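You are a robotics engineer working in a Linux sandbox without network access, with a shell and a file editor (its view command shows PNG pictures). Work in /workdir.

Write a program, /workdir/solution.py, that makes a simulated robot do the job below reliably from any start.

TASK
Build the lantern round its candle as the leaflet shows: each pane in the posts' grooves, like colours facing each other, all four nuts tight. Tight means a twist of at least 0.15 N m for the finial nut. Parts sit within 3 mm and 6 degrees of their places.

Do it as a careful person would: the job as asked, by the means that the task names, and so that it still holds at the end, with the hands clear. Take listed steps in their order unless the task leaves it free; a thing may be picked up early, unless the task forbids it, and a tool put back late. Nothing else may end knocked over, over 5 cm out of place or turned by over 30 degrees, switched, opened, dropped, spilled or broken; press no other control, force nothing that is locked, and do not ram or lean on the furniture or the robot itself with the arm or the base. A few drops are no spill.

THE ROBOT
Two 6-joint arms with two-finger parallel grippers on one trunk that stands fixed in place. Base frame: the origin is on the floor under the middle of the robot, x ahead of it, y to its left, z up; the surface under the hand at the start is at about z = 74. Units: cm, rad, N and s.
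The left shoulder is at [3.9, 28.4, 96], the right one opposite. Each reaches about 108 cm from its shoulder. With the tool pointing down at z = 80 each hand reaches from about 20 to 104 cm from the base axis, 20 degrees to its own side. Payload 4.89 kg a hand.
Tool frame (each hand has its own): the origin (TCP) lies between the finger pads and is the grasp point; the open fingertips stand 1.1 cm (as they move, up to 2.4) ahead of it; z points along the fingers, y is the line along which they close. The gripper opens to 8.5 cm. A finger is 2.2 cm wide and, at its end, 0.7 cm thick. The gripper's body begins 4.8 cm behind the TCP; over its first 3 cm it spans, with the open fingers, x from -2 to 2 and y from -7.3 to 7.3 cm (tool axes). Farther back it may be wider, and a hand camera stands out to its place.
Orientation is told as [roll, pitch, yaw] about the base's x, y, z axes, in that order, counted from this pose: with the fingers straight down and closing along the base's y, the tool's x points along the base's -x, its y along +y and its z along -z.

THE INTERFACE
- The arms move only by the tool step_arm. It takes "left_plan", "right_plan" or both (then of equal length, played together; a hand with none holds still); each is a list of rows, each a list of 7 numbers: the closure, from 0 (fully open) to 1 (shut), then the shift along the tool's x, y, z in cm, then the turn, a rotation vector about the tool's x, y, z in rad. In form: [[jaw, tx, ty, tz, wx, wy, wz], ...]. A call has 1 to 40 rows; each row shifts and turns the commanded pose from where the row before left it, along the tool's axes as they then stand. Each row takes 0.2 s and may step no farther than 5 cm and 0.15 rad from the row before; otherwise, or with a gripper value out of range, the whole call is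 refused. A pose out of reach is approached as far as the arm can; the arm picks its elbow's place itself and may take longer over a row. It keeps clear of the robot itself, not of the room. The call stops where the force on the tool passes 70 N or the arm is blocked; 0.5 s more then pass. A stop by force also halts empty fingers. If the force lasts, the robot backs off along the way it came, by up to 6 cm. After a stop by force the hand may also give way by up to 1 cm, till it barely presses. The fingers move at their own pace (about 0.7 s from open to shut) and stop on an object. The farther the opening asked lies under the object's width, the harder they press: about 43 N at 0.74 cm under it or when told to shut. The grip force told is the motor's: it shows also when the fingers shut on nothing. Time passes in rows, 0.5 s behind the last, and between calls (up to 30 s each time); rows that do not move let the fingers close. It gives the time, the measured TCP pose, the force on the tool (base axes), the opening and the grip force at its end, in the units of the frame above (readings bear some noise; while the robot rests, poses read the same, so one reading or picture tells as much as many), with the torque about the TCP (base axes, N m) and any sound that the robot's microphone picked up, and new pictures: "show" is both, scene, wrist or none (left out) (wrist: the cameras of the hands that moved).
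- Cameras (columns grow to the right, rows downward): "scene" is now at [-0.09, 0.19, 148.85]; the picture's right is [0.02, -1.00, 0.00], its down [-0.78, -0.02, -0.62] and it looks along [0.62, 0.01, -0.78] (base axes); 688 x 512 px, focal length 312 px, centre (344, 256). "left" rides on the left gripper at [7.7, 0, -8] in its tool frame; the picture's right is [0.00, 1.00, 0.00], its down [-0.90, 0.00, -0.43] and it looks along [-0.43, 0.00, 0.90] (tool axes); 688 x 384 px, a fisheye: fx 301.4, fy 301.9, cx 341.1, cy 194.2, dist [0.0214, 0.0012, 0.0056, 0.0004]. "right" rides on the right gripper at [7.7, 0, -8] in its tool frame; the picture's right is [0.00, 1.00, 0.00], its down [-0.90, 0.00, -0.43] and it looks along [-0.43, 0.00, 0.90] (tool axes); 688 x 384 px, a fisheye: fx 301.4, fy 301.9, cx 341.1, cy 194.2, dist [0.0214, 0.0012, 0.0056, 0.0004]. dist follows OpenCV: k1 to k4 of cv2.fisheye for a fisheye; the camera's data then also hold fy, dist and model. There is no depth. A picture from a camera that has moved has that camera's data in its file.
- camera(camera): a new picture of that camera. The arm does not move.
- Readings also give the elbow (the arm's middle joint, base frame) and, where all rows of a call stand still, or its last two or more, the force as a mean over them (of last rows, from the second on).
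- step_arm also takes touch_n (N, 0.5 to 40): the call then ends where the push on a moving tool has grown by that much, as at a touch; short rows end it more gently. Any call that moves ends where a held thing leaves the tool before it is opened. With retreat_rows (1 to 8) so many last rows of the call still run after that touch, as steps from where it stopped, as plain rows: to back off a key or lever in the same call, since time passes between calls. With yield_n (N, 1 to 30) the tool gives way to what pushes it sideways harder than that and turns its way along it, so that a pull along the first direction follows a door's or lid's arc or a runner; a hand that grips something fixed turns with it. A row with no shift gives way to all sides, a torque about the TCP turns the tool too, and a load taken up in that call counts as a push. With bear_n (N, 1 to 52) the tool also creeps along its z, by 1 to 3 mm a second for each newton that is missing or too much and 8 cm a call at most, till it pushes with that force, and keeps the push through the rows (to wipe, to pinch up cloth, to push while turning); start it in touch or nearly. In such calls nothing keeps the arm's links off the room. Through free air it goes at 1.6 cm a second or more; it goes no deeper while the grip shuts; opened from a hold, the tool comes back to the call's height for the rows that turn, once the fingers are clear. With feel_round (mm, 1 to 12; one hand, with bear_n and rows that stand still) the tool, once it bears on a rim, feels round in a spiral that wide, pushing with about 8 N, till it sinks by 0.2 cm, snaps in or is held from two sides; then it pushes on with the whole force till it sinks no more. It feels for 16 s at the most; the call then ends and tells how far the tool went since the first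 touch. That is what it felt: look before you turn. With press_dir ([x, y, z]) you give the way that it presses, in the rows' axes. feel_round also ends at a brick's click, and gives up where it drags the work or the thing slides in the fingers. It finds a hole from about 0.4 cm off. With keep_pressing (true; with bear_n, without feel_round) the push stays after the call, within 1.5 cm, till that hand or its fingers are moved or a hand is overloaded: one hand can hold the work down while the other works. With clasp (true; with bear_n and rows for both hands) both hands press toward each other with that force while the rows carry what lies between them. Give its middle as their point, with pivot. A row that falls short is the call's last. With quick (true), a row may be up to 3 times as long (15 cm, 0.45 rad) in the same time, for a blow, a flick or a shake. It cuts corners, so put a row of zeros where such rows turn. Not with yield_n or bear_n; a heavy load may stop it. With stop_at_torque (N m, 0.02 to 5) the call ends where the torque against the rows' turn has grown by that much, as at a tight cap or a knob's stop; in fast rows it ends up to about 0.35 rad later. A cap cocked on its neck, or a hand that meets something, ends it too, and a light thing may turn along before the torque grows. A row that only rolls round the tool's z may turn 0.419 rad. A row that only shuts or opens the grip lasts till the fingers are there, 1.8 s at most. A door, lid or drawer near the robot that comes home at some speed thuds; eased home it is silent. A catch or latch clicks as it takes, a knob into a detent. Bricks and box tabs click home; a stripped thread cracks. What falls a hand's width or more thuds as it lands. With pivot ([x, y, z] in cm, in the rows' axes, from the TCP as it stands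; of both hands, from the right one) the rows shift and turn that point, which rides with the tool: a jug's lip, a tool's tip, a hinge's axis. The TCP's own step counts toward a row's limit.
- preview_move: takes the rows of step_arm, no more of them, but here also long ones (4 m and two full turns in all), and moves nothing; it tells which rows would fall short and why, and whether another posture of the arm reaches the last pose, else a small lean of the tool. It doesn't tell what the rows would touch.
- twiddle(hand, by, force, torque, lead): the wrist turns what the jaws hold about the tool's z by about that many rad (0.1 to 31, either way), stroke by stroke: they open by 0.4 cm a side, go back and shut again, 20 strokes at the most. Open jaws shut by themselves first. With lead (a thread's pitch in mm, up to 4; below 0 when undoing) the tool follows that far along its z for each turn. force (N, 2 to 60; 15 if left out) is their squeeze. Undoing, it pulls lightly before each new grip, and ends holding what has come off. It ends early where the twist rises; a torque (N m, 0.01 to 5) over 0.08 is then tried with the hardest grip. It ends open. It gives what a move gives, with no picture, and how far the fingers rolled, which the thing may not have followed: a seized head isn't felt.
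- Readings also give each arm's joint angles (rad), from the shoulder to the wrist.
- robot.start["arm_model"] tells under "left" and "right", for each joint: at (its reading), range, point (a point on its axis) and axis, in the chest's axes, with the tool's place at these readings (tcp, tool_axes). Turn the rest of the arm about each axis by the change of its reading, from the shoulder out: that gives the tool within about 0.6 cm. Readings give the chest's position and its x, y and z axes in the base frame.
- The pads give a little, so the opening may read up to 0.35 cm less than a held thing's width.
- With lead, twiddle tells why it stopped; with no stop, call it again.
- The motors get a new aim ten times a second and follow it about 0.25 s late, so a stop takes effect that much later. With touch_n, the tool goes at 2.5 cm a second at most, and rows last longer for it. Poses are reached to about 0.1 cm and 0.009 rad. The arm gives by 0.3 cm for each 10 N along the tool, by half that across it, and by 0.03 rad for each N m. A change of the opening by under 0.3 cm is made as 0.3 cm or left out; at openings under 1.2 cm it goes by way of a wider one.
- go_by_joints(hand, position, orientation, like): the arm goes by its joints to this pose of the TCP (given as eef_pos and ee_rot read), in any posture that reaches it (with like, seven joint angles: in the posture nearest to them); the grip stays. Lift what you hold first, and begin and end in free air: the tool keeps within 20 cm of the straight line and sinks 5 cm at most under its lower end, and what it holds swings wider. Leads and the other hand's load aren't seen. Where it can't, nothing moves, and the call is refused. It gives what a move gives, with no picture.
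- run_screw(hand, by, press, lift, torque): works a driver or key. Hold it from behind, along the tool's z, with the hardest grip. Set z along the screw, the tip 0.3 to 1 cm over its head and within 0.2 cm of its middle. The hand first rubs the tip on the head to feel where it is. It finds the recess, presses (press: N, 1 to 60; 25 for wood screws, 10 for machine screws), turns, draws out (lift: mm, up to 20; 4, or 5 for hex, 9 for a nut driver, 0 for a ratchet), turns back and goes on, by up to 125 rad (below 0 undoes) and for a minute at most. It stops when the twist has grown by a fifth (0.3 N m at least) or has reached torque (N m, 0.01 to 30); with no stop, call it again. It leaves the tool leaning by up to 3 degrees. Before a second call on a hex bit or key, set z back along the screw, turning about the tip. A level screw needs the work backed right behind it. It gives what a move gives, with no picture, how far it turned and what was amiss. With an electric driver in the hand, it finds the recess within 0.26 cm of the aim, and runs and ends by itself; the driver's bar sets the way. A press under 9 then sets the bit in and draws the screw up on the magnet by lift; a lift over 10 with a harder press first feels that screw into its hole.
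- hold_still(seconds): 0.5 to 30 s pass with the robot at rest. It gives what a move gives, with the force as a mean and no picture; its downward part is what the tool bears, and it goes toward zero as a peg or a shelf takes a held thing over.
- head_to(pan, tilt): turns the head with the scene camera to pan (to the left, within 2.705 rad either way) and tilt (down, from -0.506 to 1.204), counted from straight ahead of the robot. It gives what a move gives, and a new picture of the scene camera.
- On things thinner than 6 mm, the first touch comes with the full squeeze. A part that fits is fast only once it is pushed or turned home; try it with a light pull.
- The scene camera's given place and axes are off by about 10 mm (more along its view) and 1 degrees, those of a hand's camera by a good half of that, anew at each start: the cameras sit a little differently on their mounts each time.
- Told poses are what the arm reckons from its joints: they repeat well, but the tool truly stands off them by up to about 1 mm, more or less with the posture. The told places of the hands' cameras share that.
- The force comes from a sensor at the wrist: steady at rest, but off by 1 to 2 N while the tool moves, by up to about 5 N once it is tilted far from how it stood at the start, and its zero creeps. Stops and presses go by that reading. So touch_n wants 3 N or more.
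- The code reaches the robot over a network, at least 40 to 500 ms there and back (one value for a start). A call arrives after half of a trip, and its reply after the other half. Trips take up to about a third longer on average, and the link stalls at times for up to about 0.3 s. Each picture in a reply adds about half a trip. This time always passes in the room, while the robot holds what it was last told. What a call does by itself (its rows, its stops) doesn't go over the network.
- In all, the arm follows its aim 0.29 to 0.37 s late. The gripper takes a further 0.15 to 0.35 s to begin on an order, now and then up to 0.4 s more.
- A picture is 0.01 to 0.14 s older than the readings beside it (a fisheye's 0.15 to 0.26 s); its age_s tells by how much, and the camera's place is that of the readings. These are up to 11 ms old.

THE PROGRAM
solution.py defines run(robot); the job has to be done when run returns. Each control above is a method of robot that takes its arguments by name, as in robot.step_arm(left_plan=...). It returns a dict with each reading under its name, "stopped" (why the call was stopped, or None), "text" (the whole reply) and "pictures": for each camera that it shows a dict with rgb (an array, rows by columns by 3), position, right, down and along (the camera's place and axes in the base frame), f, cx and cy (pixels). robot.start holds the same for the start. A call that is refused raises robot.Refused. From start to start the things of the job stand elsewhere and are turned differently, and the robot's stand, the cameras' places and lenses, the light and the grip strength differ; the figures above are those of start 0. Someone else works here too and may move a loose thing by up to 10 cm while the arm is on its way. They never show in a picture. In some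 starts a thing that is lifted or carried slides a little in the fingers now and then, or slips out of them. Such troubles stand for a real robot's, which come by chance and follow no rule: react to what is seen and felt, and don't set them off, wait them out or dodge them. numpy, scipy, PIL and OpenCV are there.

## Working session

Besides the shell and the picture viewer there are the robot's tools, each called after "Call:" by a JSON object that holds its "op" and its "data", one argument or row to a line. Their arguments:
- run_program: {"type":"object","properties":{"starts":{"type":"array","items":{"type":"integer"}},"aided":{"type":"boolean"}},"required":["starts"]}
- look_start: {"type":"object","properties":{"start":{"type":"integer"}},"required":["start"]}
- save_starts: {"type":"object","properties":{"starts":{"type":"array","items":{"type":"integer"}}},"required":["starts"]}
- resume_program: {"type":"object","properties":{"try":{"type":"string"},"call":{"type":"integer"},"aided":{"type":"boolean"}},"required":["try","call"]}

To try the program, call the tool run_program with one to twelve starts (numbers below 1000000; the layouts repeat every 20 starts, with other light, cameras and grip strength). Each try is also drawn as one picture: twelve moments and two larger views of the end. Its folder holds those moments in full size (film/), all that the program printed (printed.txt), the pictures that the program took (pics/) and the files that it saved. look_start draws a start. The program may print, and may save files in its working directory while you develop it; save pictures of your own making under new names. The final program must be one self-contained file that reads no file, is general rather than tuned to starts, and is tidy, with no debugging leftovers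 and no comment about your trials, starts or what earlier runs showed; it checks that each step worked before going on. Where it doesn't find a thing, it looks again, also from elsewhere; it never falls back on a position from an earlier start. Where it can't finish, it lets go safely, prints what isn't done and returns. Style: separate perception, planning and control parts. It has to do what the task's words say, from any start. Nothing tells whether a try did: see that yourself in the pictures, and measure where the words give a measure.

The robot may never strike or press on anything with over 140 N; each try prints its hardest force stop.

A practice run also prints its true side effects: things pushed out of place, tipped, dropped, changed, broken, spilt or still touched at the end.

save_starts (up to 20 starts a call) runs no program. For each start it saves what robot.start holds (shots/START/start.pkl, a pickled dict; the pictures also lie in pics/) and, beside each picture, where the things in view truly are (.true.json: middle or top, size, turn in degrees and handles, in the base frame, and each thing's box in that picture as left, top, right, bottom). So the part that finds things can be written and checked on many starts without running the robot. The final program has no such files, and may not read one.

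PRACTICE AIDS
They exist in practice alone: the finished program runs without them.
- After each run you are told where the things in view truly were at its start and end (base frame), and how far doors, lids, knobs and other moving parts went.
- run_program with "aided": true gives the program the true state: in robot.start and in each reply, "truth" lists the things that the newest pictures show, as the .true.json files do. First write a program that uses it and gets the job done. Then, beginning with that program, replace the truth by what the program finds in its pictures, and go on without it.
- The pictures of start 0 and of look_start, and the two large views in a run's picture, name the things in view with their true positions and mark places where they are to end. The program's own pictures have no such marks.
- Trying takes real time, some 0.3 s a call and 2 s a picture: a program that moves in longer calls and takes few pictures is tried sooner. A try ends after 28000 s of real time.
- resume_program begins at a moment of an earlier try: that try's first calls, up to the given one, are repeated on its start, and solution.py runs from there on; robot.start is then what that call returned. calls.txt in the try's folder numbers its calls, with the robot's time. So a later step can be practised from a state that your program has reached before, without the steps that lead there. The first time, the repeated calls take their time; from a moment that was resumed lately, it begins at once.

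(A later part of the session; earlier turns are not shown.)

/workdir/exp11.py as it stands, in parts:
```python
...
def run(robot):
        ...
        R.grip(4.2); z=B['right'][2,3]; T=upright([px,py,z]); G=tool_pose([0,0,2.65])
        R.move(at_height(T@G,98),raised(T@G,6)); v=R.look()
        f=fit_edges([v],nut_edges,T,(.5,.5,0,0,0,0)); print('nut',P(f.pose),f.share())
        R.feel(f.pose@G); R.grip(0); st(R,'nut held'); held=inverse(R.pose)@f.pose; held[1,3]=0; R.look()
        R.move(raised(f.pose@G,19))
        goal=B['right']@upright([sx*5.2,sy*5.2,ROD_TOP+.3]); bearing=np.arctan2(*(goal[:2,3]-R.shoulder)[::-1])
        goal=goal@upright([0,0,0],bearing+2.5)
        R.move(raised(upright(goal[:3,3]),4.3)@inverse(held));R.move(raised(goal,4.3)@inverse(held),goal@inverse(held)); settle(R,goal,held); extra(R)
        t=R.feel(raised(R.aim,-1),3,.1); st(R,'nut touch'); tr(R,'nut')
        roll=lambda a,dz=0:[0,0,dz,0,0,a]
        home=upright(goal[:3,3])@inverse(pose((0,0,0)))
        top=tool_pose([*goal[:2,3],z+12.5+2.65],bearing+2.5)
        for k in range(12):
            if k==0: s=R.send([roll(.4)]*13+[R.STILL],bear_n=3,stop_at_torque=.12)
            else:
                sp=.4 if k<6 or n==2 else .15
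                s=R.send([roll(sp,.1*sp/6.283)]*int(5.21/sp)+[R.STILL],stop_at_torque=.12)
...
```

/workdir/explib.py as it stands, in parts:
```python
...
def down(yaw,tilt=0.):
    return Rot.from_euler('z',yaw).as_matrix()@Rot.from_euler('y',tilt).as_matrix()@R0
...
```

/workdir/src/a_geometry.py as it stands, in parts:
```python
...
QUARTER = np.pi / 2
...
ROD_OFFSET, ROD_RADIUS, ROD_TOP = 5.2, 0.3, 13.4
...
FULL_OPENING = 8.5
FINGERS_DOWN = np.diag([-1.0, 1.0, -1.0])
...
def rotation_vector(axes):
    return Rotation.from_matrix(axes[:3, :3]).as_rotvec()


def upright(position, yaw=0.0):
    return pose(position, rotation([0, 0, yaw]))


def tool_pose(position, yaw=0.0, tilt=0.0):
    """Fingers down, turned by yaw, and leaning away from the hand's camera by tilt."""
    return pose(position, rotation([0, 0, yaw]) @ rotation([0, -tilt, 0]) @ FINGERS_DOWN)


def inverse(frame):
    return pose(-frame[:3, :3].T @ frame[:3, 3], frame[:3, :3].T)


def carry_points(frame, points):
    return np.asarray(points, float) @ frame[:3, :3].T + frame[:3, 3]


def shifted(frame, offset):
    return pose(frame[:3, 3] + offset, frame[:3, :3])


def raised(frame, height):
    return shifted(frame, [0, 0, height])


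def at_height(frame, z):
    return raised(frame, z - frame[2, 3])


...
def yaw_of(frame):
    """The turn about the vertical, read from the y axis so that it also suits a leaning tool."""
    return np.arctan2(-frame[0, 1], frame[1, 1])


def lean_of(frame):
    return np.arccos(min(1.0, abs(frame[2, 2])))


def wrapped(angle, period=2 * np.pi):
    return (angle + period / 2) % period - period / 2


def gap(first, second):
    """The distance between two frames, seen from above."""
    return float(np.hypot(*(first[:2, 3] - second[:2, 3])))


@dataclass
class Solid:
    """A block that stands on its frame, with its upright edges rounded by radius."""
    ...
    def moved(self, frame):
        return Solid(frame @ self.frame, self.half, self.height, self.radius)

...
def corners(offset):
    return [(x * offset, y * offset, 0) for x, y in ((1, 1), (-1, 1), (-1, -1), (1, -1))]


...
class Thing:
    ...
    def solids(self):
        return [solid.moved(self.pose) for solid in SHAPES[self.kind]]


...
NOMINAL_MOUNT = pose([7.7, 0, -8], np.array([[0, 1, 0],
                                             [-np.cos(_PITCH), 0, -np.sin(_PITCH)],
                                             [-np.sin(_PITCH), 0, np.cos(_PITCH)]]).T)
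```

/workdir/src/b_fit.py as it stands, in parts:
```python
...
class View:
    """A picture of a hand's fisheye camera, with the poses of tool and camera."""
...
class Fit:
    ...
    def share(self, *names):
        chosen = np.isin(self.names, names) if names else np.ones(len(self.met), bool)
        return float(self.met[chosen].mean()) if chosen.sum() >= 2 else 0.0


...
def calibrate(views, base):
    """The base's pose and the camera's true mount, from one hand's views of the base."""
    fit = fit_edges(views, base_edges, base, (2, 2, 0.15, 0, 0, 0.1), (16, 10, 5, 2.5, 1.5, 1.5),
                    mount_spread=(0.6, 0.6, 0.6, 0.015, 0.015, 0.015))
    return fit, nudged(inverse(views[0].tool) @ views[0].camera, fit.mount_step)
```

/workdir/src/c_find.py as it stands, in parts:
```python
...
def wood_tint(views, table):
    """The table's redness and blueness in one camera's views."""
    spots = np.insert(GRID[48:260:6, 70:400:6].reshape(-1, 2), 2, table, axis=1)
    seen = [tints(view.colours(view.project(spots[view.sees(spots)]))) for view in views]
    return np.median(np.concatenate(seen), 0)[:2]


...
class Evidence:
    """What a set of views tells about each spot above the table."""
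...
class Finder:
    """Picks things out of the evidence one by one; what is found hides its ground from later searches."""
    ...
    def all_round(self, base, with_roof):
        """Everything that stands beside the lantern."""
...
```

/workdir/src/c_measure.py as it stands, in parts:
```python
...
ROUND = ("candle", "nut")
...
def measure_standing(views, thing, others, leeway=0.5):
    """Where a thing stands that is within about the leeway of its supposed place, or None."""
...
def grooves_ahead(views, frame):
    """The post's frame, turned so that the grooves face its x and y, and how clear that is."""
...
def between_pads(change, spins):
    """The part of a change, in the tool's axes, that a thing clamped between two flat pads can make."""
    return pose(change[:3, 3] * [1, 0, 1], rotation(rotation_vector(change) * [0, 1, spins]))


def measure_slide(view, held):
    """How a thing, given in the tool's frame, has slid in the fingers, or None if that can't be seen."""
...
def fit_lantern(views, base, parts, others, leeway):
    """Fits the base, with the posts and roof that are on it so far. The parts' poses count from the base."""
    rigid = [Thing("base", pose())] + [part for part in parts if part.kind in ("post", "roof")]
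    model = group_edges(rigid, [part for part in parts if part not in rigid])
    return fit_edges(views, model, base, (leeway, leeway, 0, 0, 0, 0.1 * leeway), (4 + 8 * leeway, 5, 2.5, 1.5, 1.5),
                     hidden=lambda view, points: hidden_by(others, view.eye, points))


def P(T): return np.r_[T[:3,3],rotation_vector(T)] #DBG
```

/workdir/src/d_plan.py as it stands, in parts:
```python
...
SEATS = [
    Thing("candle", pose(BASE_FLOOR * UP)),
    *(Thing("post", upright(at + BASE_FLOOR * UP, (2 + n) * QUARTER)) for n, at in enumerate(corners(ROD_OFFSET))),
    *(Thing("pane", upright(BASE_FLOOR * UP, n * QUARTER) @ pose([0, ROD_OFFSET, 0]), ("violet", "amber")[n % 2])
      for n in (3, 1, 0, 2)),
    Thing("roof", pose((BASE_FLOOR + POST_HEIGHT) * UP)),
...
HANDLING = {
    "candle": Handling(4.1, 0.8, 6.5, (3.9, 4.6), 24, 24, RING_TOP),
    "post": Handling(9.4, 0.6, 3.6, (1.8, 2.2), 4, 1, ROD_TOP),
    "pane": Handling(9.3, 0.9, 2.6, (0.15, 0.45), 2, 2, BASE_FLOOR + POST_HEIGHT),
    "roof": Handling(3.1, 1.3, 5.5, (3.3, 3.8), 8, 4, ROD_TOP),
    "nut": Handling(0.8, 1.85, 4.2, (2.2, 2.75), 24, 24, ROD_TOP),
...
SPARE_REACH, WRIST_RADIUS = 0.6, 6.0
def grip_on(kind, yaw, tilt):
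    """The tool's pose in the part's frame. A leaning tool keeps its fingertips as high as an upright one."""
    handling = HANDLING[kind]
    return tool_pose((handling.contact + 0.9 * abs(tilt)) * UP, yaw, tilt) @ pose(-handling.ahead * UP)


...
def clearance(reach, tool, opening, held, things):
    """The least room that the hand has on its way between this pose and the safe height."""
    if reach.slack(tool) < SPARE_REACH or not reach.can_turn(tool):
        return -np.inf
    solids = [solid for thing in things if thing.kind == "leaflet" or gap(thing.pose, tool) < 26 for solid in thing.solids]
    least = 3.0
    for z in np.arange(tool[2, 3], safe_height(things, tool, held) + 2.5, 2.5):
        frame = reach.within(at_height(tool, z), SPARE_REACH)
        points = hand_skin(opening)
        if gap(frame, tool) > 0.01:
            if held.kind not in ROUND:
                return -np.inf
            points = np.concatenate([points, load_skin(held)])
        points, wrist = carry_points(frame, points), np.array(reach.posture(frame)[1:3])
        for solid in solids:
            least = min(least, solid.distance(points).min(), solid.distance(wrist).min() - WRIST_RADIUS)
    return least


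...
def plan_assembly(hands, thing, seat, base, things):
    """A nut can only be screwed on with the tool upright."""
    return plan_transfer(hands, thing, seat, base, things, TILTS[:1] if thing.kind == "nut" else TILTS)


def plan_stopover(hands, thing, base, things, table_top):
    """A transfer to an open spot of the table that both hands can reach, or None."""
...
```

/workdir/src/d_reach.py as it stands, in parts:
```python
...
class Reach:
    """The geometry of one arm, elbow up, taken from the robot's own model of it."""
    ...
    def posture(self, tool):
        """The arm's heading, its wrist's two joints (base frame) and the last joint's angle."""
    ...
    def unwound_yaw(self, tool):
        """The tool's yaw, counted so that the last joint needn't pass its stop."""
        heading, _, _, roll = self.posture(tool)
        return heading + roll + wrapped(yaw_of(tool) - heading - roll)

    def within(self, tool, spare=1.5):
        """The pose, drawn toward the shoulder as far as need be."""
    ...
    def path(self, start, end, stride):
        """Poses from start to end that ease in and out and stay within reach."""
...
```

```bash
cd /workdir; python3 - <<'E'
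s=open('src/d_plan.py').read()
s=s.replace('''    least = 3.0
    for z in np.arange(tool[2, 3], safe_height(things, tool, held) + 2.5, 2.5):
''','''    least, top = 3.0, safe_height(things, tool, held)
    for z in np.linspace(tool[2, 3], top, 2 + int((top - tool[2, 3]) / 2.5)):
''')
open('src/d_plan.py','w').write(s)
E
cat > src/e_control.py <<'E'
from d_plan import *
# =============================================================================
# Control: one arm
# =============================================================================


class Setback(Exception):
    """A step didn't work out, and is to be tried anew after a fresh look."""


class Arm:
    """Moves one hand through poses, grips, and takes the hand's pictures."""

    STILL = [0.0] * 6

    def __init__(self, robot, side):
        self.robot, self.side = robot, side
        self.reach = Reach(robot.start, side)
        self.mount, self.wood = NOMINAL_MOUNT, None
        self.reading = robot.start
        self.aim = self.pose
        self.jaw = 0.0
        self.held = None            # the thing in the fingers, posed in the tool's frame

    @property
    def pose(self):
        axes = Rotation.from_euler("xyz", self.reading[self.side + "_ee_rot"]).as_matrix()
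        return pose(self.reading[self.side + "_eef_pos"], axes @ FINGERS_DOWN)

    @property
    def opening(self):
        return self.reading[self.side + "_width"]

    @property
    def force(self):
        return np.array(self.reading.get(self.side + "_mean force", self.reading[self.side + "_ft_force"]))

    @property
    def twist(self):
        return self.reading[self.side + "_moment"][2]

    @property
    def wrist_angle(self):
        return self.reading[self.side + "_joint angles"][-1]

    @property
    def load_pose(self):
        return self.pose @ self.held.pose

    def send(self, rows, **options):
        """Plays rows. Returns why the call was stopped, or None."""
        plan = [[float(value) for value in (self.jaw, *row)] for row in rows]
        self.reading = self.robot.step_arm(**{self.side + "_plan": plan}, **options)
        self.aim = self.pose
        self.check_hold()
        return self.reading["stopped"]

    def check_hold(self):
        if self.held and self.opening < HANDLING[self.held.kind].width[0] - 0.03:
            name, self.held = self.held.name, None
            raise Setback(f"the {name} left the {self.side} hand")

    def follow(self, *targets, stride=4.0, **options):
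        """Goes through the targets. Returns why it stopped early, or None."""
        frames = [self.aim]
        for target in targets:
            frames += self.reach.path(frames[-1], target, stride)
        steps = [inverse(before) @ after for before, after in zip(frames, frames[1:])]
        rows = [[*step[:3, 3], *rotation_vector(step)] for step in steps] + [self.STILL] * 2
        for first in range(0, len(rows), 40):
            stopped = self.send(rows[first:first + 40], **options)
            if stopped:
                return stopped
        self.aim = frames[-1]
        return None

    def move(self, *targets, stride=4.0):
        """Goes through free air."""
        for _ in range(3):
            stopped = self.follow(*targets, stride=stride)
            if stopped:
                raise Setback(f"the {self.side} hand was stopped: {stopped}")
            miss = inverse(self.aim) @ self.pose
            if np.linalg.norm(miss[:3, 3]) < 0.12 and np.linalg.norm(rotation_vector(miss)) < 0.012:
                return
            self.aim, targets = self.pose, targets[-1:]
        if np.linalg.norm(miss[:3, 3]) > 0.5:
            raise Setback(f"the {self.side} hand fell short of its aim")

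    def travel(self, target, height):
        """Goes up to the height, across, and down to the target."""
        ends = [self.reach.within(at_height(frame, max(height, frame[2, 3])), SPARE_REACH) for frame in (self.aim, target)]
        self.move(*[frame for frame, end in zip(ends, (self.aim, target)) if frame[2, 3] > end[2, 3] + 0.05], target)

    def feel(self, target, force=5.0, stride=0.45):
        """Goes slowly to the target. True if it touched something on the way."""
        return self.follow(target, stride=stride, touch_n=force) is not None

    def centre_load(self, goal):
        """Takes out what the arm missed in landing, so that the load's foot is right over the goal."""
        for _ in range(3):
            miss = (goal[:3, 3] - self.load_pose[:3, 3]) * [1, 1, 0]
            if np.abs(miss).max() < 0.035:
                return
            self.follow(shifted(self.aim, miss))

    def feel_round(self, width):
        """Bears down and circles till the load finds its way in."""
        self.send([self.STILL] * 3, bear_n=5, feel_round=width, press_dir=[float(x) for x in -self.pose[2, :3]])

    def grip(self, opening):
        aim, self.jaw = self.aim, float(np.clip(1 - opening / FULL_OPENING, 0, 1))
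        if not self.send([self.STILL]):
            self.aim = aim

    def release(self, opening):
        self.held = None
        self.grip(opening)

    def look(self):
        picture = self.robot.camera(camera=self.side)["pictures"][self.side]
        view = View(picture, self.pose[:3, 3], self.mount, self.opening)
        view.wood = self.wood
        return view

    def loaded(self, view):
        """The view, with what the hand's load hides left out."""
        view.load = [solid.moved(view.tool) for solid in self.held.solids] if self.held else []
        return view
E
cat > src/f_screw.py <<'E'
from e_control import *
# =============================================================================
# Control: screwing a nut on
# =============================================================================

WOUND_UP, ROLL_STEP, STROKE_STEPS = 2.5, 0.4, 13
THREAD_PITCH, LEAST_TURN = 0.1, 30.0
SNUG, TIGHT = 0.12, 0.3
NUT_CLEAR = 3.4


def wound_up(arm, position, roll=WOUND_UP):
    """The upright tool at this position, with the wrist turned back for a stroke."""
    return tool_pose(position, arm.reach.posture(tool_pose(position))[0] + roll)


def stroke(arm, lead=0.0, **options):
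    """Turns clockwise as far as the wrist goes. Returns the angle, and whether the twist stopped it."""
    before = arm.wrist_angle
    row = [0, 0, lead * ROLL_STEP / (2 * np.pi), 0, 0, ROLL_STEP]
    stopped = arm.send([row] * STROKE_STEPS + [arm.STILL], stop_at_torque=SNUG, **options)
    print("      stroke", round(arm.wrist_angle - before, 2), arm.pose[:3, 3], arm.force, arm.twist, arm.opening, stopped) #DBG
    return abs(arm.wrist_angle - before), stopped is not None


def start_thread(arm):
    """Gives the nut on the rod's tip a first turn, and tries it with a light pull. Returns the angle."""
    turned, _ = stroke(arm, bear_n=3)
    arm.move(raised(arm.aim, 0.1))
    caught = arm.feel(raised(arm.aim, 0.4), 3, 0.05)
    print("      pull", caught, arm.pose[:3, 3], arm.force) #DBG
    if not caught:
        raise Setback("the nut hasn't caught its thread")
    return turned


def grip_anew(arm, tool):
    """Lets go of the nut, turns to the tool pose and grips again. Returns the twist that is read with open fingers."""
    arm.release(NUT_CLEAR)
    back = arm.reach.unwound_yaw(tool) - arm.reach.unwound_yaw(arm.pose)
    count = int(abs(back) / ROLL_STEP) + 1
    arm.send([[0, 0, 0, 0, 0, -back / count]] * count + [arm.STILL])
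    arm.move(tool)
    idle = arm.twist
    arm.grip(0)
    if arm.opening < HANDLING["nut"].width[0]:
        raise Setback("the nut isn't on its rod")
    return idle


def tighten(arm, position):
    """Turns on in small steps. True once the nut holds against the full twist."""
    idle = grip_anew(arm, wound_up(arm, position, 1.5))
    for _ in range(30):
        arm.send([[0, 0, 0, 0, 0, 0.03]] * 2 + [arm.STILL] * 2)
        print("      tighten", round(arm.twist - idle, 2), end="") #DBG
        if abs(arm.twist - idle) >= TIGHT:
            return True
    return False


def screw_down(arm, position, turned):
    """Runs a nut that has caught its thread down, with the TCP at the position, and tightens it."""
    for _ in range(14):
        grip_anew(arm, wound_up(arm, position))
        angle, snug = stroke(arm, THREAD_PITCH)
        turned += angle
        if snug and turned > LEAST_TURN and tighten(arm, position):
            print("\n      turned", turned) #DBG
            return
    raise Setback("the nut doesn't come tight")
E
cat > src/g_job.py <<'E'
from f_screw import *
# =============================================================================
# The job
# =============================================================================

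OUTWARD = {"left": 1, "right": -1}
NOMINAL_TABLE = 74.0
SURVEY_SPOTS = ((48, 32), (68, 32), (88, 32), (84, 9), (66, 9), (48, 9))
CALIBRATION_POSES = (((0, 0, 28), 0, 0), ((0, 4, 20), -QUARTER, 0.4), ((0, -4, 19), -QUARTER, -0.45),
                     ((0, 4, 19), QUARTER, -0.45), ((0, 0, 18), QUARTER, 0), ((0, 0, 18), 0, 0))
TRIES = 6


class Job:
    """Keeps track of what is where, and builds the lantern part by part."""

    def __init__(self, robot):
        self.arms = {side: Arm(robot, side) for side in OUTWARD}
        self.table = NOMINAL_TABLE
        self.bases = {}             # the base's pose as each hand reckons it
        self.built = {}             # for each filled seat, the part, posed from the base
        self.loose = []             # all that stands beside the lantern
        self.table_top = None
        self.surveys = 0

    # ---- what is where

    def lantern(self, side="left"):
        base = self.bases[side]
        return [Thing("base", base)] + [Thing(part.kind, base @ part.pose, part.colour) for part in self.built.values()]

    def things(self, side="left", without=None):
        return [thing for thing in self.loose if thing is not without] + self.lantern(side)

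    def hands(self):
        return {side: (arm.reach, arm.aim) for side, arm in self.arms.items()}

    def move_lantern(self, side, base):
        change = base @ inverse(self.bases[side])
        self.bases = {hand: change @ old for hand, old in self.bases.items()}

    # ---- moving about

    def safe_height(self, arm, tool):
        if not self.bases:
            return self.table + 22
        return max(safe_height(self.things(), frame, arm.held) for frame in (arm.aim, tool))

    def go(self, arm, tool):
        """Takes this hand to a pose, once the other one is out of the way."""
        for other in self.arms.values():
            if other is not arm:
                self.park(other)
        arm.travel(tool, self.safe_height(arm, tool))

    def park(self, arm):
        rest = tool_pose([45, 50 * OUTWARD[arm.side], self.table + 30])
        if gap(arm.aim, rest) > 1:
            arm.travel(rest, self.safe_height(arm, rest))

    def view_from(self, arm, tool):
        self.go(arm, arm.reach.within(tool))
        return arm.loaded(arm.look())

    # ---- looking

    def survey_views(self, arm):
        """Pictures of the hand's half of the table. Each survey takes them from other places."""
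        x, y = ((0, 0), (4, 5), (-4, -4))[self.surveys % 3]
        if not arm.held:
            arm.grip(FULL_OPENING)
        views = [self.view_from(arm, tool_pose([ahead + x, (aside + y) * OUTWARD[arm.side], self.table + 33],
                                               0, -0.2 if ahead < 80 else 0))
                 for ahead, aside in SURVEY_SPOTS]
        arm.wood = wood_tint(views, self.table)
        for view in views:
            view.wood = arm.wood
        return views

    def survey_both(self):
        views = {side: self.survey_views(arm) for side, arm in self.arms.items()}
        self.surveys += 1
        return views, Evidence(views["left"] + views["right"], self.table)

    def get_bearings(self):
        """Finds the base, calibrates each hand's camera on it, and maps the table."""
        self.bases = {}
        views, evidence = self.survey_both()
        base, bases = Finder(evidence).base(), {}
        if base is None:
            raise Setback("the base isn't to be seen")
        for side in ("right", "left"):
            arm = self.arms[side]
            close = [self.view_from(arm, tool_pose(base[:3, 3] + offset, yaw, tilt))
                     for offset, yaw, tilt in CALIBRATION_POSES]
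            fit, arm.mount = calibrate(close + views[side], base)
            print("      calibration", side, fit.share(), P(fit.pose), fit.mount_step) #DBG
            if fit.share() < 0.75:
                raise Setback("the base isn't where it was seen")
            bases[side] = fit.pose
            for view in views[side]:
                view.camera = view.tool @ arm.mount
        self.bases, self.table = bases, np.mean([base[2, 3] for base in bases.values()])
        self.take_stock(Evidence(views["left"] + views["right"], self.table))

    def take_stock(self, evidence):
        finder = Finder(evidence)
        wanted = {seat.kind for seat in SEATS if seat not in self.built}
        self.loose, self.table_top = finder.all_round(self.bases["left"], "roof" in wanted), finder.top
        print("\n      stock", [(t.name, *np.round(t.pose[:2, 3], 1).tolist()) for t in self.loose]) #DBG

    def survey(self):
        """Maps the table anew, and follows the lantern if it has been moved."""
        views, evidence = self.survey_both()
        for side in self.arms:
            fit = fit_lantern(views[side], self.bases[side], list(self.built.values()), [], 0.5)
            print("      resurvey", side, fit.share(), P(inverse(self.bases[side]) @ fit.pose)) #DBG
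            found = Finder(evidence).base() if fit.share() < 0.4 else None
            if found is not None:
                turn = wrapped(yaw_of(found) - yaw_of(self.bases[side]), QUARTER)
                guess = upright([*found[:2, 3], self.bases[side][2, 3]], yaw_of(self.bases[side]) + turn)
                fit = fit_lantern(views[side], guess, list(self.built.values()), [], 1.5)
            if fit.share() >= 0.4 and corner_shift(self.bases[side], fit.pose) > 0.25:
                self.move_lantern(side, fit.pose)
        self.take_stock(evidence)

    def sight_lantern(self, arm, view):
        """Follows a small shift of the lantern, as far as the view shows it."""
        base = self.bases[arm.side]
        fit = fit_lantern([view], base, list(self.built.values()), self.loose, 0.2)
        print(f"      lantern: {len(fit.met)} {fit.share():.2f}", P(inverse(base) @ fit.pose)[[0, 1, 5]]) #DBG
        if len(fit.met) >= 30 and fit.share() < 0.3:
            raise Setback("the lantern isn't where it was")
        if len(fit.met) >= 40 and fit.share() > 0.65 and corner_shift(base, fit.pose) > 0.12:
            self.move_lantern(arm.side, fit.pose)

    def examine(self, arm, thing, views):
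        """Measures a thing's pose in the last of the views; a post's grooves are looked for in all."""
        found = measure_standing(views[-1:], thing, self.things(arm.side, thing))
        if found is None:
            raise Setback(f"the {thing.name} isn't where it was seen")
        thing.pose = found
        if thing.kind == "post":
            thing.pose, clarity = grooves_ahead(views, found)
            print("      grooves", round(clarity, 2)) #DBG
            return clarity > 0.3
        return True

    # ---- picking up

    def choose(self, seat):
        """The part for the seat that can be brought there best, or else be moved to where it can."""
        parts = sorted((thing for thing in self.loose if thing.name == seat.name), key=lambda thing: thing.pose[0, 3])
        if not parts:
            raise Setback(f"no {seat.name} is to be seen")
        for plan in (self.plan_to_seat, self.plan_aside):
            transfer = next(filter(None, (plan(part, seat) for part in parts)), None)
            if transfer:
                return transfer, plan
        raise Setback(f"no hand can get at the {seat.name}")

    def plan_to_seat(self, thing, seat):
        return plan_assembly(self.hands(), thing, seat, self.bases["left"], self.loose + self.lantern())

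    def plan_aside(self, thing, _seat):
        if thing.kind in ROUND:
            return plan_stopover(self.hands(), thing, self.bases["left"], self.loose + self.lantern(), self.table_top)
        return None

    def look_over(self, transfer):
        """Checks from the safe height that the part is there, and how it stands."""
        arm, thing = self.arms[transfer.side], transfer.thing
        pick = thing.pose @ transfer.grip
        arm.grip(HANDLING[thing.kind].opening)
        views = [self.view_from(arm, at_height(pick, self.safe_height(arm, pick) + 1))]
        for turn in (1, -1):
            if self.examine(arm, thing, views):
                return
            side_on = tool_pose(arm.aim[:3, 3], arm.reach.posture(pick)[0] + turn * QUARTER)
            views.append(self.view_from(arm, side_on @ pose([-4, 0, -2])))
        self.examine(arm, thing, views)

    def pick_up(self, transfer):
        arm, thing, handling = self.arms[transfer.side], transfer.thing, HANDLING[transfer.thing.kind]
        above = thing.solids[-1].frame[2, 3] + thing.solids[-1].height + 3.5
        arm.grip(handling.opening)
        self.go(arm, at_height(thing.pose @ transfer.grip, above + 1.5))
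        found = measure_standing([arm.look()], thing, self.things(arm.side, thing))
        if found is None:
            raise Setback(f"the {thing.name} isn't where it was seen")
        thing.pose = found
        pick = thing.pose @ transfer.grip
        arm.move(at_height(pick, above))
        if arm.feel(pick):
            raise Setback(f"something is in the way of the {thing.name}")
        arm.grip(0)
        if not handling.width[0] <= arm.opening <= handling.width[1]:
            raise Setback(f"the fingers didn't close on the {thing.name}")
        landing = between_pads(inverse(arm.pose) @ pick, thing.kind == "roof")
        arm.held = Thing(thing.kind, landing @ inverse(transfer.grip), thing.colour)
        self.loose.remove(thing)
        arm.move(arm.reach.within(raised(arm.aim, 3.2), SPARE_REACH), stride=0.8)

    # ---- putting in place

    def line_up(self, arm, seat, entry):
        """Brings the load's foot just over its entry, allowing for any slide in the fingers. Returns the goal."""
        def goal():
            return self.bases[arm.side] @ seat

        def tool(height):
            return raised(goal(), height + entry - seat[2, 3]) @ inverse(arm.held.pose)

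        self.go(arm, arm.reach.within(tool(1.5), SPARE_REACH))
        for look in range(5):
            view = arm.look()
            slide = measure_slide(view, arm.held)
            if slide is None:
                raise Setback(f"the {arm.held.name} can't be made out in the hand")
            before = tool(0)
            arm.held.pose = slide @ arm.held.pose
            if look == 0:
                self.sight_lantern(arm, arm.loaded(view))
            if look > 0 and corner_shift(before, tool(0)) < 0.15:
                break
            arm.move(tool(0.3), stride=1.0)
        arm.follow(tool(0.3))
        arm.centre_load(goal())
        return goal()

    def lower(self, arm, goal, entry):
        """Lets the load into its hole or grooves, and down till it stands."""
        def short():
            return arm.load_pose[2, 3] - goal[2, 3]

        depth = entry - (goal[2, 3] - self.bases[arm.side][2, 3])
        if arm.feel(raised(arm.aim, -min(1.5, short() + 0.4)), 4, 0.15) and short() > 0.3:
            print("      caught at", short(), arm.force) #DBG
            arm.feel_round(3)
            print("      felt round", short(), P(inverse(goal) @ arm.load_pose), arm.force) #DBG
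            if short() > max(depth - 0.4, 0.3):
                raise Setback(f"the {arm.held.name} doesn't go in")
        for force in (6, 9, 12):
            if short() < 0.3:
                break
            if not arm.feel(raised(arm.aim, -max(short() - 1, 0)), force):
                arm.feel(raised(arm.aim, -short() - 0.4), force, 0.15)
            print("      lowered", force, short(), arm.force) #DBG
        if short() > 0.5:
            raise Setback(f"the {arm.held.name} doesn't go all the way down")

    def put_nut_on(self, arm, seat):
        rod = (self.bases[arm.side] @ seat)[:3, 3]
        seat = pose(seat[:3, 3], (inverse(self.bases[arm.side]) @ wound_up(arm, rod) @ inverse(grip_on("nut", 0, 0)))[:3, :3])
        arm.held.pose = arm.held.pose @ upright([0, 0, 0], yaw_of(inverse(arm.held.pose)))
        goal = self.line_up(arm, seat, ROD_TOP)
        if not arm.feel(raised(arm.aim, -1.0), 3, 0.1):
            raise Setback("the nut didn't meet its rod")
        print("      nut touch", arm.load_pose[:3, 3] - goal[:3, 3]) #DBG
        screw_down(arm, (goal @ grip_on("nut", 0, 0))[:3, 3], start_thread(arm))

    def put_down(self, arm, seat, entry):
        """Sets the load on the seat and lets go. After a setback it draws the load back, looks round and tries again."""
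        handling = HANDLING[arm.held.kind]
        for attempt in range(4):
            try:
                if arm.held.kind == "nut" and entry == ROD_TOP:
                    self.put_nut_on(arm, seat)
                else:
                    self.lower(arm, self.line_up(arm, seat, entry), entry)
                arm.release(handling.opening - 0.4)
                return
            except Setback as setback:
                if not arm.held or attempt == 3:
                    raise
                print(f"Trying again: {setback}.")
                self.rise(arm)
                if attempt:
                    self.survey()

    def rise(self, arm):
        arm.follow(arm.reach.within(at_height(arm.aim, max(arm.aim[2, 3], self.safe_height(arm, arm.aim))), SPARE_REACH),
                   stride=1.5)

    def confirm(self, arm, seat):
        """Looks at what was just put down. Returns it as it stands, posed from the base."""
        part = Thing(seat.kind, self.bases[arm.side] @ seat.pose, seat.colour)
        above = at_height(tool_pose(part.pose[:3, 3], yaw_of(arm.aim)), self.safe_height(arm, arm.aim) + 2)
        for tool in (above, above @ pose([-4, 3, -2]), above @ pose([-4, -3, -2])):
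            view = self.view_from(arm, tool)
            found = measure_standing([view], part, self.things(arm.side), 0.2)
            if found is not None:
                return Thing(seat.kind, inverse(self.bases[arm.side]) @ found, seat.colour)
        raise Setback(f"the {seat.name} isn't to be seen where it was put")

    # ---- the whole

    def bring(self, transfer, plan, seat):
        """Carries out one transfer. Returns the part as it then stands, posed from the base."""
        self.look_over(transfer)
        transfer = plan(transfer.thing, seat)
        if transfer is None:
            raise Setback(f"no hand can get at the {seat.name}")
        arm = self.arms[transfer.side]
        print(f"   t={arm.reading['time_s']} {transfer.side} {transfer.thing.name} from", transfer.thing.pose[:2, 3], "yaw", round(yaw_of(transfer.thing.pose @ transfer.grip), 2), "tilt", round(lean_of(transfer.grip), 2), "to", transfer.seat.pose[:3, 3]) #DBG
        self.pick_up(transfer)
        self.put_down(arm, transfer.seat.pose, HANDLING[seat.kind].entry if plan == self.plan_to_seat else 0.6)
        return self.confirm(arm, transfer.seat)

    def set_aside(self, transfer):
        part = self.bring(transfer, self.plan_aside, transfer.seat)
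        self.loose.append(Thing(part.kind, self.bases[transfer.side] @ part.pose))

    def free_the_nuts(self):
        """Moves those nuts into the open that the finished lantern would keep the hands from."""
        base = self.bases["left"]
        finished = [Thing("base", base)] + [Thing(seat.kind, base @ seat.pose) for seat in SEATS if seat.kind != "nut"]
        fixtures = [thing for thing in self.loose if thing.kind in ("leaflet", "board", "rack")]
        for nut in [thing for thing in self.loose if thing.kind == "nut" and gap(thing.pose, base) < 18]:
            if not any(plan_assembly(self.hands(), nut, seat, base, finished + fixtures) for seat in SEATS[-4:]):
                transfer = self.plan_aside(nut, None)
                if transfer:
                    self.set_aside(transfer)

    def fill(self, seat):
        transfer, plan = self.choose(seat)
        if plan == self.plan_aside:
            self.set_aside(transfer)
            transfer, plan = self.choose(seat)
        if plan == self.plan_aside:
            raise Setback(f"no hand can bring the {seat.name} to its place")
        part = self.bring(transfer, plan, seat)
        print("      seated", P(inverse(seat.pose) @ part.pose)) #DBG
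        self.built[seat] = part

    def free_hands(self):
        for arm in self.arms.values():
            if arm.held:
                self.rise(arm)
            elif arm.jaw == 1:
                arm.grip(min(arm.opening + 1.5, FULL_OPENING))
            self.rise(arm)

    def persist(self, step, *arguments):
        for attempt in range(TRIES):
            try:
                if attempt:
                    self.free_hands()
                    if self.bases:
                        self.survey()
                return step(*arguments)
            except Setback as setback:
                if attempt == TRIES - 1 or any(arm.held for arm in self.arms.values()):
                    raise
                print(f"Looking again: {setback}.")

    def build(self):
        self.persist(self.get_bearings)
        for seat in SEATS:
            self.persist(self.fill, seat)
            if seat.kind == "candle":
                self.persist(self.free_the_nuts)

    def withdraw(self):
        self.free_hands()
        for arm in self.arms.values():
            self.park(arm)


def run(robot):
    job = Job(robot)
    try:
        job.build()
        print("The lantern is built, and its four nuts are tight.")
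    except (Setback, robot.Refused) as setback:
        missing = ", ".join(seat.name for seat in SEATS if seat not in job.built)
        print(f"Stopping: {setback}. Not in place: {missing}.")
    job.withdraw()
E
python3 - <<'E'
s=open('/workdir/src/a_geometry.py').read()
s=s.replace('''@dataclass
class Solid:''','''def corner_shift(first, second):
    """How far the farthest of the rods' places shifts between two frames."""
    rods = corners(ROD_OFFSET)
    return float(np.linalg.norm(carry_points(first, rods) - carry_points(second, rods), axis=1).max())


@dataclass
class Solid:''')
open('/workdir/src/a_geometry.py','w').write(s)
E
cat > build.py <<'E'
import sys,re
files=['src/a_geometry.py','src/b_fit.py','src/c_find.py','src/c_measure.py','src/d_reach.py','src/d_plan.py','src/e_control.py','src/f_screw.py','src/g_job.py']
final='final' in sys.argv
if not final: files+=['dbg.py']+sys.argv[1:]
out=[]
for f in files:
    s=open(f).read()
    s=re.sub(r'^from [a-z]_\w+ import \*\n','',s,flags=re.M)
    if final: s=re.sub(r'^.*#DBG\n?','',s,flags=re.M)
    out.append(s.strip('\n'))
open('/workdir/solution.py','w').write('\n\n\n'.join(out)+'\n')
E
cat > dbg.py <<'E'
import pickle as _pk, inspect as _in
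np.set_printoptions(precision=3,suppress=True,linewidth=170)
_look=Arm.look; _N=[0]
def _look2(self):
    v=_look(self)
    d=dict(v.__dict__); d['rgb']=v.rgb.astype(np.uint8); d['side']=self.side; d['by']=[f.function for f in _in.stack()[1:5]]; d['t']=self.reading['time_s']; d['held']=self.held and (self.held.kind,self.held.pose.copy(),self.held.colour)
    _pk.dump(d,open('view%03d.pkl'%_N[0],'wb'))
    if 'survey_views' not in d['by'] and 'get_bearings' not in d['by']: print('   [view %d t=%.0f %s]'%(_N[0],d['t'],d['by'][d['by'][0]=='view_from']),end='')
    _N[0]+=1
    return v
Arm.look=_look2
E
python3 build.py; python3 -c "import solution"; df -h . | tail -1
```

```text
/dev/vda        252G  2.2G   79G   3% /
```

```bash
cd /workdir && ls && cat build.py dbg.py && wc -l src/*.py && cat src/a_geometry.py
```

```text
build.py
cal1.py
cal2.py
cal4.pkl
cal4b.pkl
col.py
dat.py
dbg.py
exp1.py
exp10.py
exp11.py
exp12.py
exp13.py
exp2.py
exp3.py
exp4.py
exp5.py
exp6.py
exp7.py
exp8.py
exp9.py
exphead.py
explib.py
m1.py
m10.py
m11.py
m12.py
m13.py
m14.py
m15.py
m16.py
m17.py
m18.py
m19.py
m2.py
m20.py
m3.py
m4.py
m5.py
m6.py
m7.py
m8.py
m8x.py
m9.py
mount4.pkl
ov.py
pc.py
pics
runs
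shots
solution.py
src
start0
t.out
t.py
t1.py
t2.py
tmp.pkl
truthtab.py
v
vw.py
import sys,re
files=['src/a_geometry.py','src/b_fit.py','src/c_find.py','src/c_measure.py','src/d_reach.py','src/d_plan.py','src/e_control.py','src/f_screw.py','src/g_job.py']
final='final' in sys.argv
if not final: files+=['dbg.py']+sys.argv[1:]
out=[]
for f in files:
    s=open(f).read()
    s=re.sub(r'^from [a-z]_\w+ import \*\n','',s,flags=re.M)
    if final: s=re.sub(r'^.*#DBG\n?','',s,flags=re.M)
    out.append(s.strip('\n'))
open('/workdir/solution.py','w').write('\n\n\n'.join(out)+'\n')
import pickle as _pk, inspect as _in
np.set_printoptions(precision=3,suppress=True,linewidth=170)
_look=Arm.look; _N=[0]
def _look2(self):
    v=_look(self)
    d=dict(v.__dict__); d['rgb']=v.rgb.astype(np.uint8); d['side']=self.side; d['by']=[f.function for f in _in.stack()[1:5]]; d['t']=self.reading['time_s']; d['held']=self.held and (self.held.kind,self.held.pose.copy(),self.held.colour)
    _pk.dump(d,open('view%03d.pkl'%_N[0],'wb'))
    if 'survey_views' not in d['by'] and 'get_bearings' not in d['by']: print('   [view %d t=%.0f %s]'%(_N[0],d['t'],d['by'][d['by'][0]=='view_from']),end='')
    _N[0]+=1
    return v
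Arm.look=_look2
  220 src/a_geometry.py
  290 src/b_fit.py
  206 src/c_find.py
  112 src/c_measure.py
  145 src/d_plan.py
   71 src/d_reach.py
  129 src/e_control.py
   71 src/f_screw.py
  378 src/g_job.py
 1622 total
"""Builds the leaded lantern: candle, posts, panes, roof and nuts, in the leaflet's order.

Units are cm, rad and N. A pose is a 4 x 4 matrix. A part's own frame has its
origin in the middle of its foot, with z up.
"""
from dataclasses import dataclass
from functools import cache

import cv2
import numpy as np
from scipy.ndimage import gaussian_filter1d
from scipy.spatial.transform import Rotation

# =============================================================================
# The kit, the hand and geometry helpers
# =============================================================================

QUARTER = np.pi / 2
UP = np.array([0, 0, 1.0])

BASE_HALF, BASE_FLOOR, BASE_RIM = 6.9, 1.2, 1.1
RING_INNER, RING_OUTER, RING_TOP = 2.32, 2.61, 1.85
ROD_OFFSET, ROD_RADIUS, ROD_TOP = 5.2, 0.3, 13.4
CANDLE_RADIUS, CANDLE_HEIGHT = 2.2, 5.45
POST_HALF, POST_HEIGHT, BORE_RADIUS = 1.0, 11.0, 0.35
PANE_HALF, PANE_SKIN, PANE_HEIGHT, PANE_BEVEL = 4.5, 0.15, 10.8, 0.04
ROOF_HALF, ROOF_PLATE, ROOF_HOLE = 6.6, 0.3, 0.4
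DOME_RADIUS, DOME_BRIM = 3.55, 1.1
KNOB_RADIUS, KNOB_BRIM, KNOB_TOP = 1.8, 4.0, 4.2
NUT_RADIUS, NUT_COLLAR, NUT_HEIGHT = 1.3, 1.3, 2.2
BOARD_HALF, BOARD_TOP, PEG_TOP, PEG_OFFSET = 6.0, 1.4, 3.0, 3.3
RACK_HALF, RACK_FLOOR, RACK_TOP, RACK_SLOTS = (5.0, 8.0), 0.8, 3.4, (-6, -2, 2, 6)
LEAFLET_HALF, LEAFLET_DEPTH, LEAFLET_HEIGHT = 21.0, 19.3, 26.5

FULL_OPENING = 8.5
FINGERS_DOWN = np.diag([-1.0, 1.0, -1.0])


def pose(position=(0, 0, 0), axes=None):
    result = np.eye(4)
    result[:3, 3] = position
    if axes is not None:
        result[:3, :3] = axes
    return result


def rotation(vector):
    return cv2.Rodrigues(np.asarray(vector, float))[0]


def rotation_vector(axes):
    return Rotation.from_matrix(axes[:3, :3]).as_rotvec()


def upright(position, yaw=0.0):
    return pose(position, rotation([0, 0, yaw]))


def tool_pose(position, yaw=0.0, tilt=0.0):
    """Fingers down, turned by yaw, and leaning away from the hand's camera by tilt."""
    return pose(position, rotation([0, 0, yaw]) @ rotation([0, -tilt, 0]) @ FINGERS_DOWN)


def inverse(frame):
    return pose(-frame[:3, :3].T @ frame[:3, 3], frame[:3, :3].T)


def carry_points(frame, points):
    return np.asarray(points, float) @ frame[:3, :3].T + frame[:3, 3]


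def shifted(frame, offset):
    return pose(frame[:3, 3] + offset, frame[:3, :3])


def raised(frame, height):
    return shifted(frame, [0, 0, height])


def at_height(frame, z):
    return raised(frame, z - frame[2, 3])


def nudged(frame, step):
    """The frame shifted by step[:3] and turned by step[3:], both in its own axes."""
    return frame @ pose(step[:3], rotation(step[3:]))


def yaw_of(frame):
    """The turn about the vertical, read from the y axis so that it also suits a leaning tool."""
    return np.arctan2(-frame[0, 1], frame[1, 1])


def lean_of(frame):
    return np.arccos(min(1.0, abs(frame[2, 2])))


def wrapped(angle, period=2 * np.pi):
    return (angle + period / 2) % period - period / 2


def gap(first, second):
    """The distance between two frames, seen from above."""
    return float(np.hypot(*(first[:2, 3] - second[:2, 3])))


def corner_shift(first, second):
    """How far the farthest of the rods' places shifts between two frames."""
    rods = corners(ROD_OFFSET)
    return float(np.linalg.norm(carry_points(first, rods) - carry_points(second, rods), axis=1).max())


@dataclass
class Solid:
    """A block that stands on its frame, with its upright edges rounded by radius."""
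    frame: np.ndarray
    half: tuple
    height: float
    radius: float = 0.0

    def moved(self, frame):
        return Solid(frame @ self.frame, self.half, self.height, self.radius)

    def distance(self, points):
        """How far each point lies outside; below zero within."""
        local = carry_points(inverse(self.frame), points)
        flat = np.abs(local[..., :2]) - self.half
        side = np.linalg.norm(np.maximum(flat, 0), axis=-1) + np.minimum(flat.max(-1), 0) - self.radius
        end = np.abs(local[..., 2] - self.height / 2) - self.height / 2
        return np.hypot(np.maximum(side, 0), np.maximum(end, 0)) + np.minimum(np.maximum(side, end), 0)

    def hides(self, eye, points):
        """Which points lie behind the solid, seen from the eye."""
        back, half = inverse(self.frame @ pose([0, 0, self.height / 2])), np.add(self.half, 0.9 * self.radius)
        return crosses_box(carry_points(back, eye), carry_points(back, points), np.append(half, self.height / 2))

    def skin(self, spacing=0.7):
        """Points all over the surface."""
        spans = [(-half - self.radius, half + self.radius) for half in self.half] + [(0, self.height)]
        axes = [np.linspace(low, high, int(np.ceil((high - low) / spacing)) + 1) for low, high in spans]
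        points = np.stack(np.meshgrid(*axes, indexing="ij"), -1)
        outer = np.ones(points.shape[:3], bool)
        outer[1:-1, 1:-1, 1:-1] = False
        points = points[outer]
        core = np.clip(points[:, :2], np.negative(self.half), self.half)
        out = points[:, :2] - core
        points[:, :2] = core + out * np.minimum(1, self.radius / (np.linalg.norm(out, axis=1, keepdims=True) + 1e-9))
        return carry_points(self.frame, points)


def crosses_box(start, ends, half):
    """Whether each line from start to an end passes through the box of these half sizes round the origin."""
    way = ends - start
    way = np.where(np.abs(way) < 1e-9, 1e-9, way)
    first, second = (-half - start) / way, (half - start) / way
    enter, leave = np.minimum(first, second).max(-1), np.maximum(first, second).min(-1)
    return (enter < leave) & (enter < 1) & (leave > 0)


def block(half_x, half_y, height, foot=(0, 0, 0)):
    return Solid(pose(foot), (half_x, half_y), height)


def cylinder(radius, height, foot=(0, 0, 0)):
    return Solid(pose(foot), (0, 0), height, radius)


def corners(offset):
    return [(x * offset, y * offset, 0) for x, y in ((1, 1), (-1, 1), (-1, -1), (1, -1))]


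SHAPES = {
    "base": [block(BASE_HALF, BASE_HALF, BASE_FLOOR), *(cylinder(ROD_RADIUS, ROD_TOP, at) for at in corners(ROD_OFFSET))],
    "candle": [cylinder(CANDLE_RADIUS, CANDLE_HEIGHT)],
    "post": [block(POST_HALF, POST_HALF, POST_HEIGHT)],
    "pane": [block(PANE_HALF, PANE_SKIN, PANE_HEIGHT)],
    "roof": [block(ROOF_HALF, ROOF_HALF, ROOF_PLATE), cylinder(DOME_RADIUS, DOME_BRIM), cylinder(KNOB_RADIUS, KNOB_TOP)],
    "nut": [cylinder(NUT_RADIUS, NUT_HEIGHT)],
    "board": [block(BOARD_HALF, BOARD_HALF, BOARD_TOP), *(cylinder(ROD_RADIUS, PEG_TOP, at) for at in corners(PEG_OFFSET))],
    "rack": [block(*RACK_HALF, RACK_TOP)],
    "leaflet": [block(3, LEAFLET_HALF, np.hypot(LEAFLET_DEPTH, LEAFLET_HEIGHT), (3, 0, 0))
                .moved(pose(axes=rotation([0, np.arctan2(LEAFLET_DEPTH, LEAFLET_HEIGHT), 0])))],
}


@dataclass(eq=False)
class Thing:
    kind: str
    pose: np.ndarray
    colour: str = ""

    @property
    def name(self):
        return f"{self.colour} {self.kind}".strip()

    @property
    def solids(self):
        return [solid.moved(self.pose) for solid in SHAPES[self.kind]]


def fingertip(opening):
    """How far the fingertips stand ahead of the TCP."""
    return 1.1 + 5.4 * (np.sqrt(1 - ((opening / 2 - 0.5) / 5.715) ** 2) - 0.755)


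def hand_boxes(opening):
    """The gripper as (middle, half sizes) boxes in the tool frame."""
    tip, half = fingertip(opening), opening / 2
    boxes = [((0, 0, -6.3), (2.0, 7.3 - 0.15 * (FULL_OPENING - opening), 1.5))]
    for side in (-1, 1):
        boxes.append(((0, side * (half + 0.4), tip - 1.0), (1.1, 0.4, 1.0)))
        boxes.append(((0, side * (half + 0.7), tip - 3.0), (1.15, 0.7, 1.0)))
        boxes.append(((0, side * (half + 1.9), (tip - 8.6) / 2), (1.9, 1.6, (tip + 1.0) / 2)))
    return [(np.array(middle, float), np.array(size)) for middle, size in boxes]


_PITCH = np.radians(25.5)
NOMINAL_MOUNT = pose([7.7, 0, -8], np.array([[0, 1, 0],
                                             [-np.cos(_PITCH), 0, -np.sin(_PITCH)],
                                             [-np.sin(_PITCH), 0, np.cos(_PITCH)]]).T)
```

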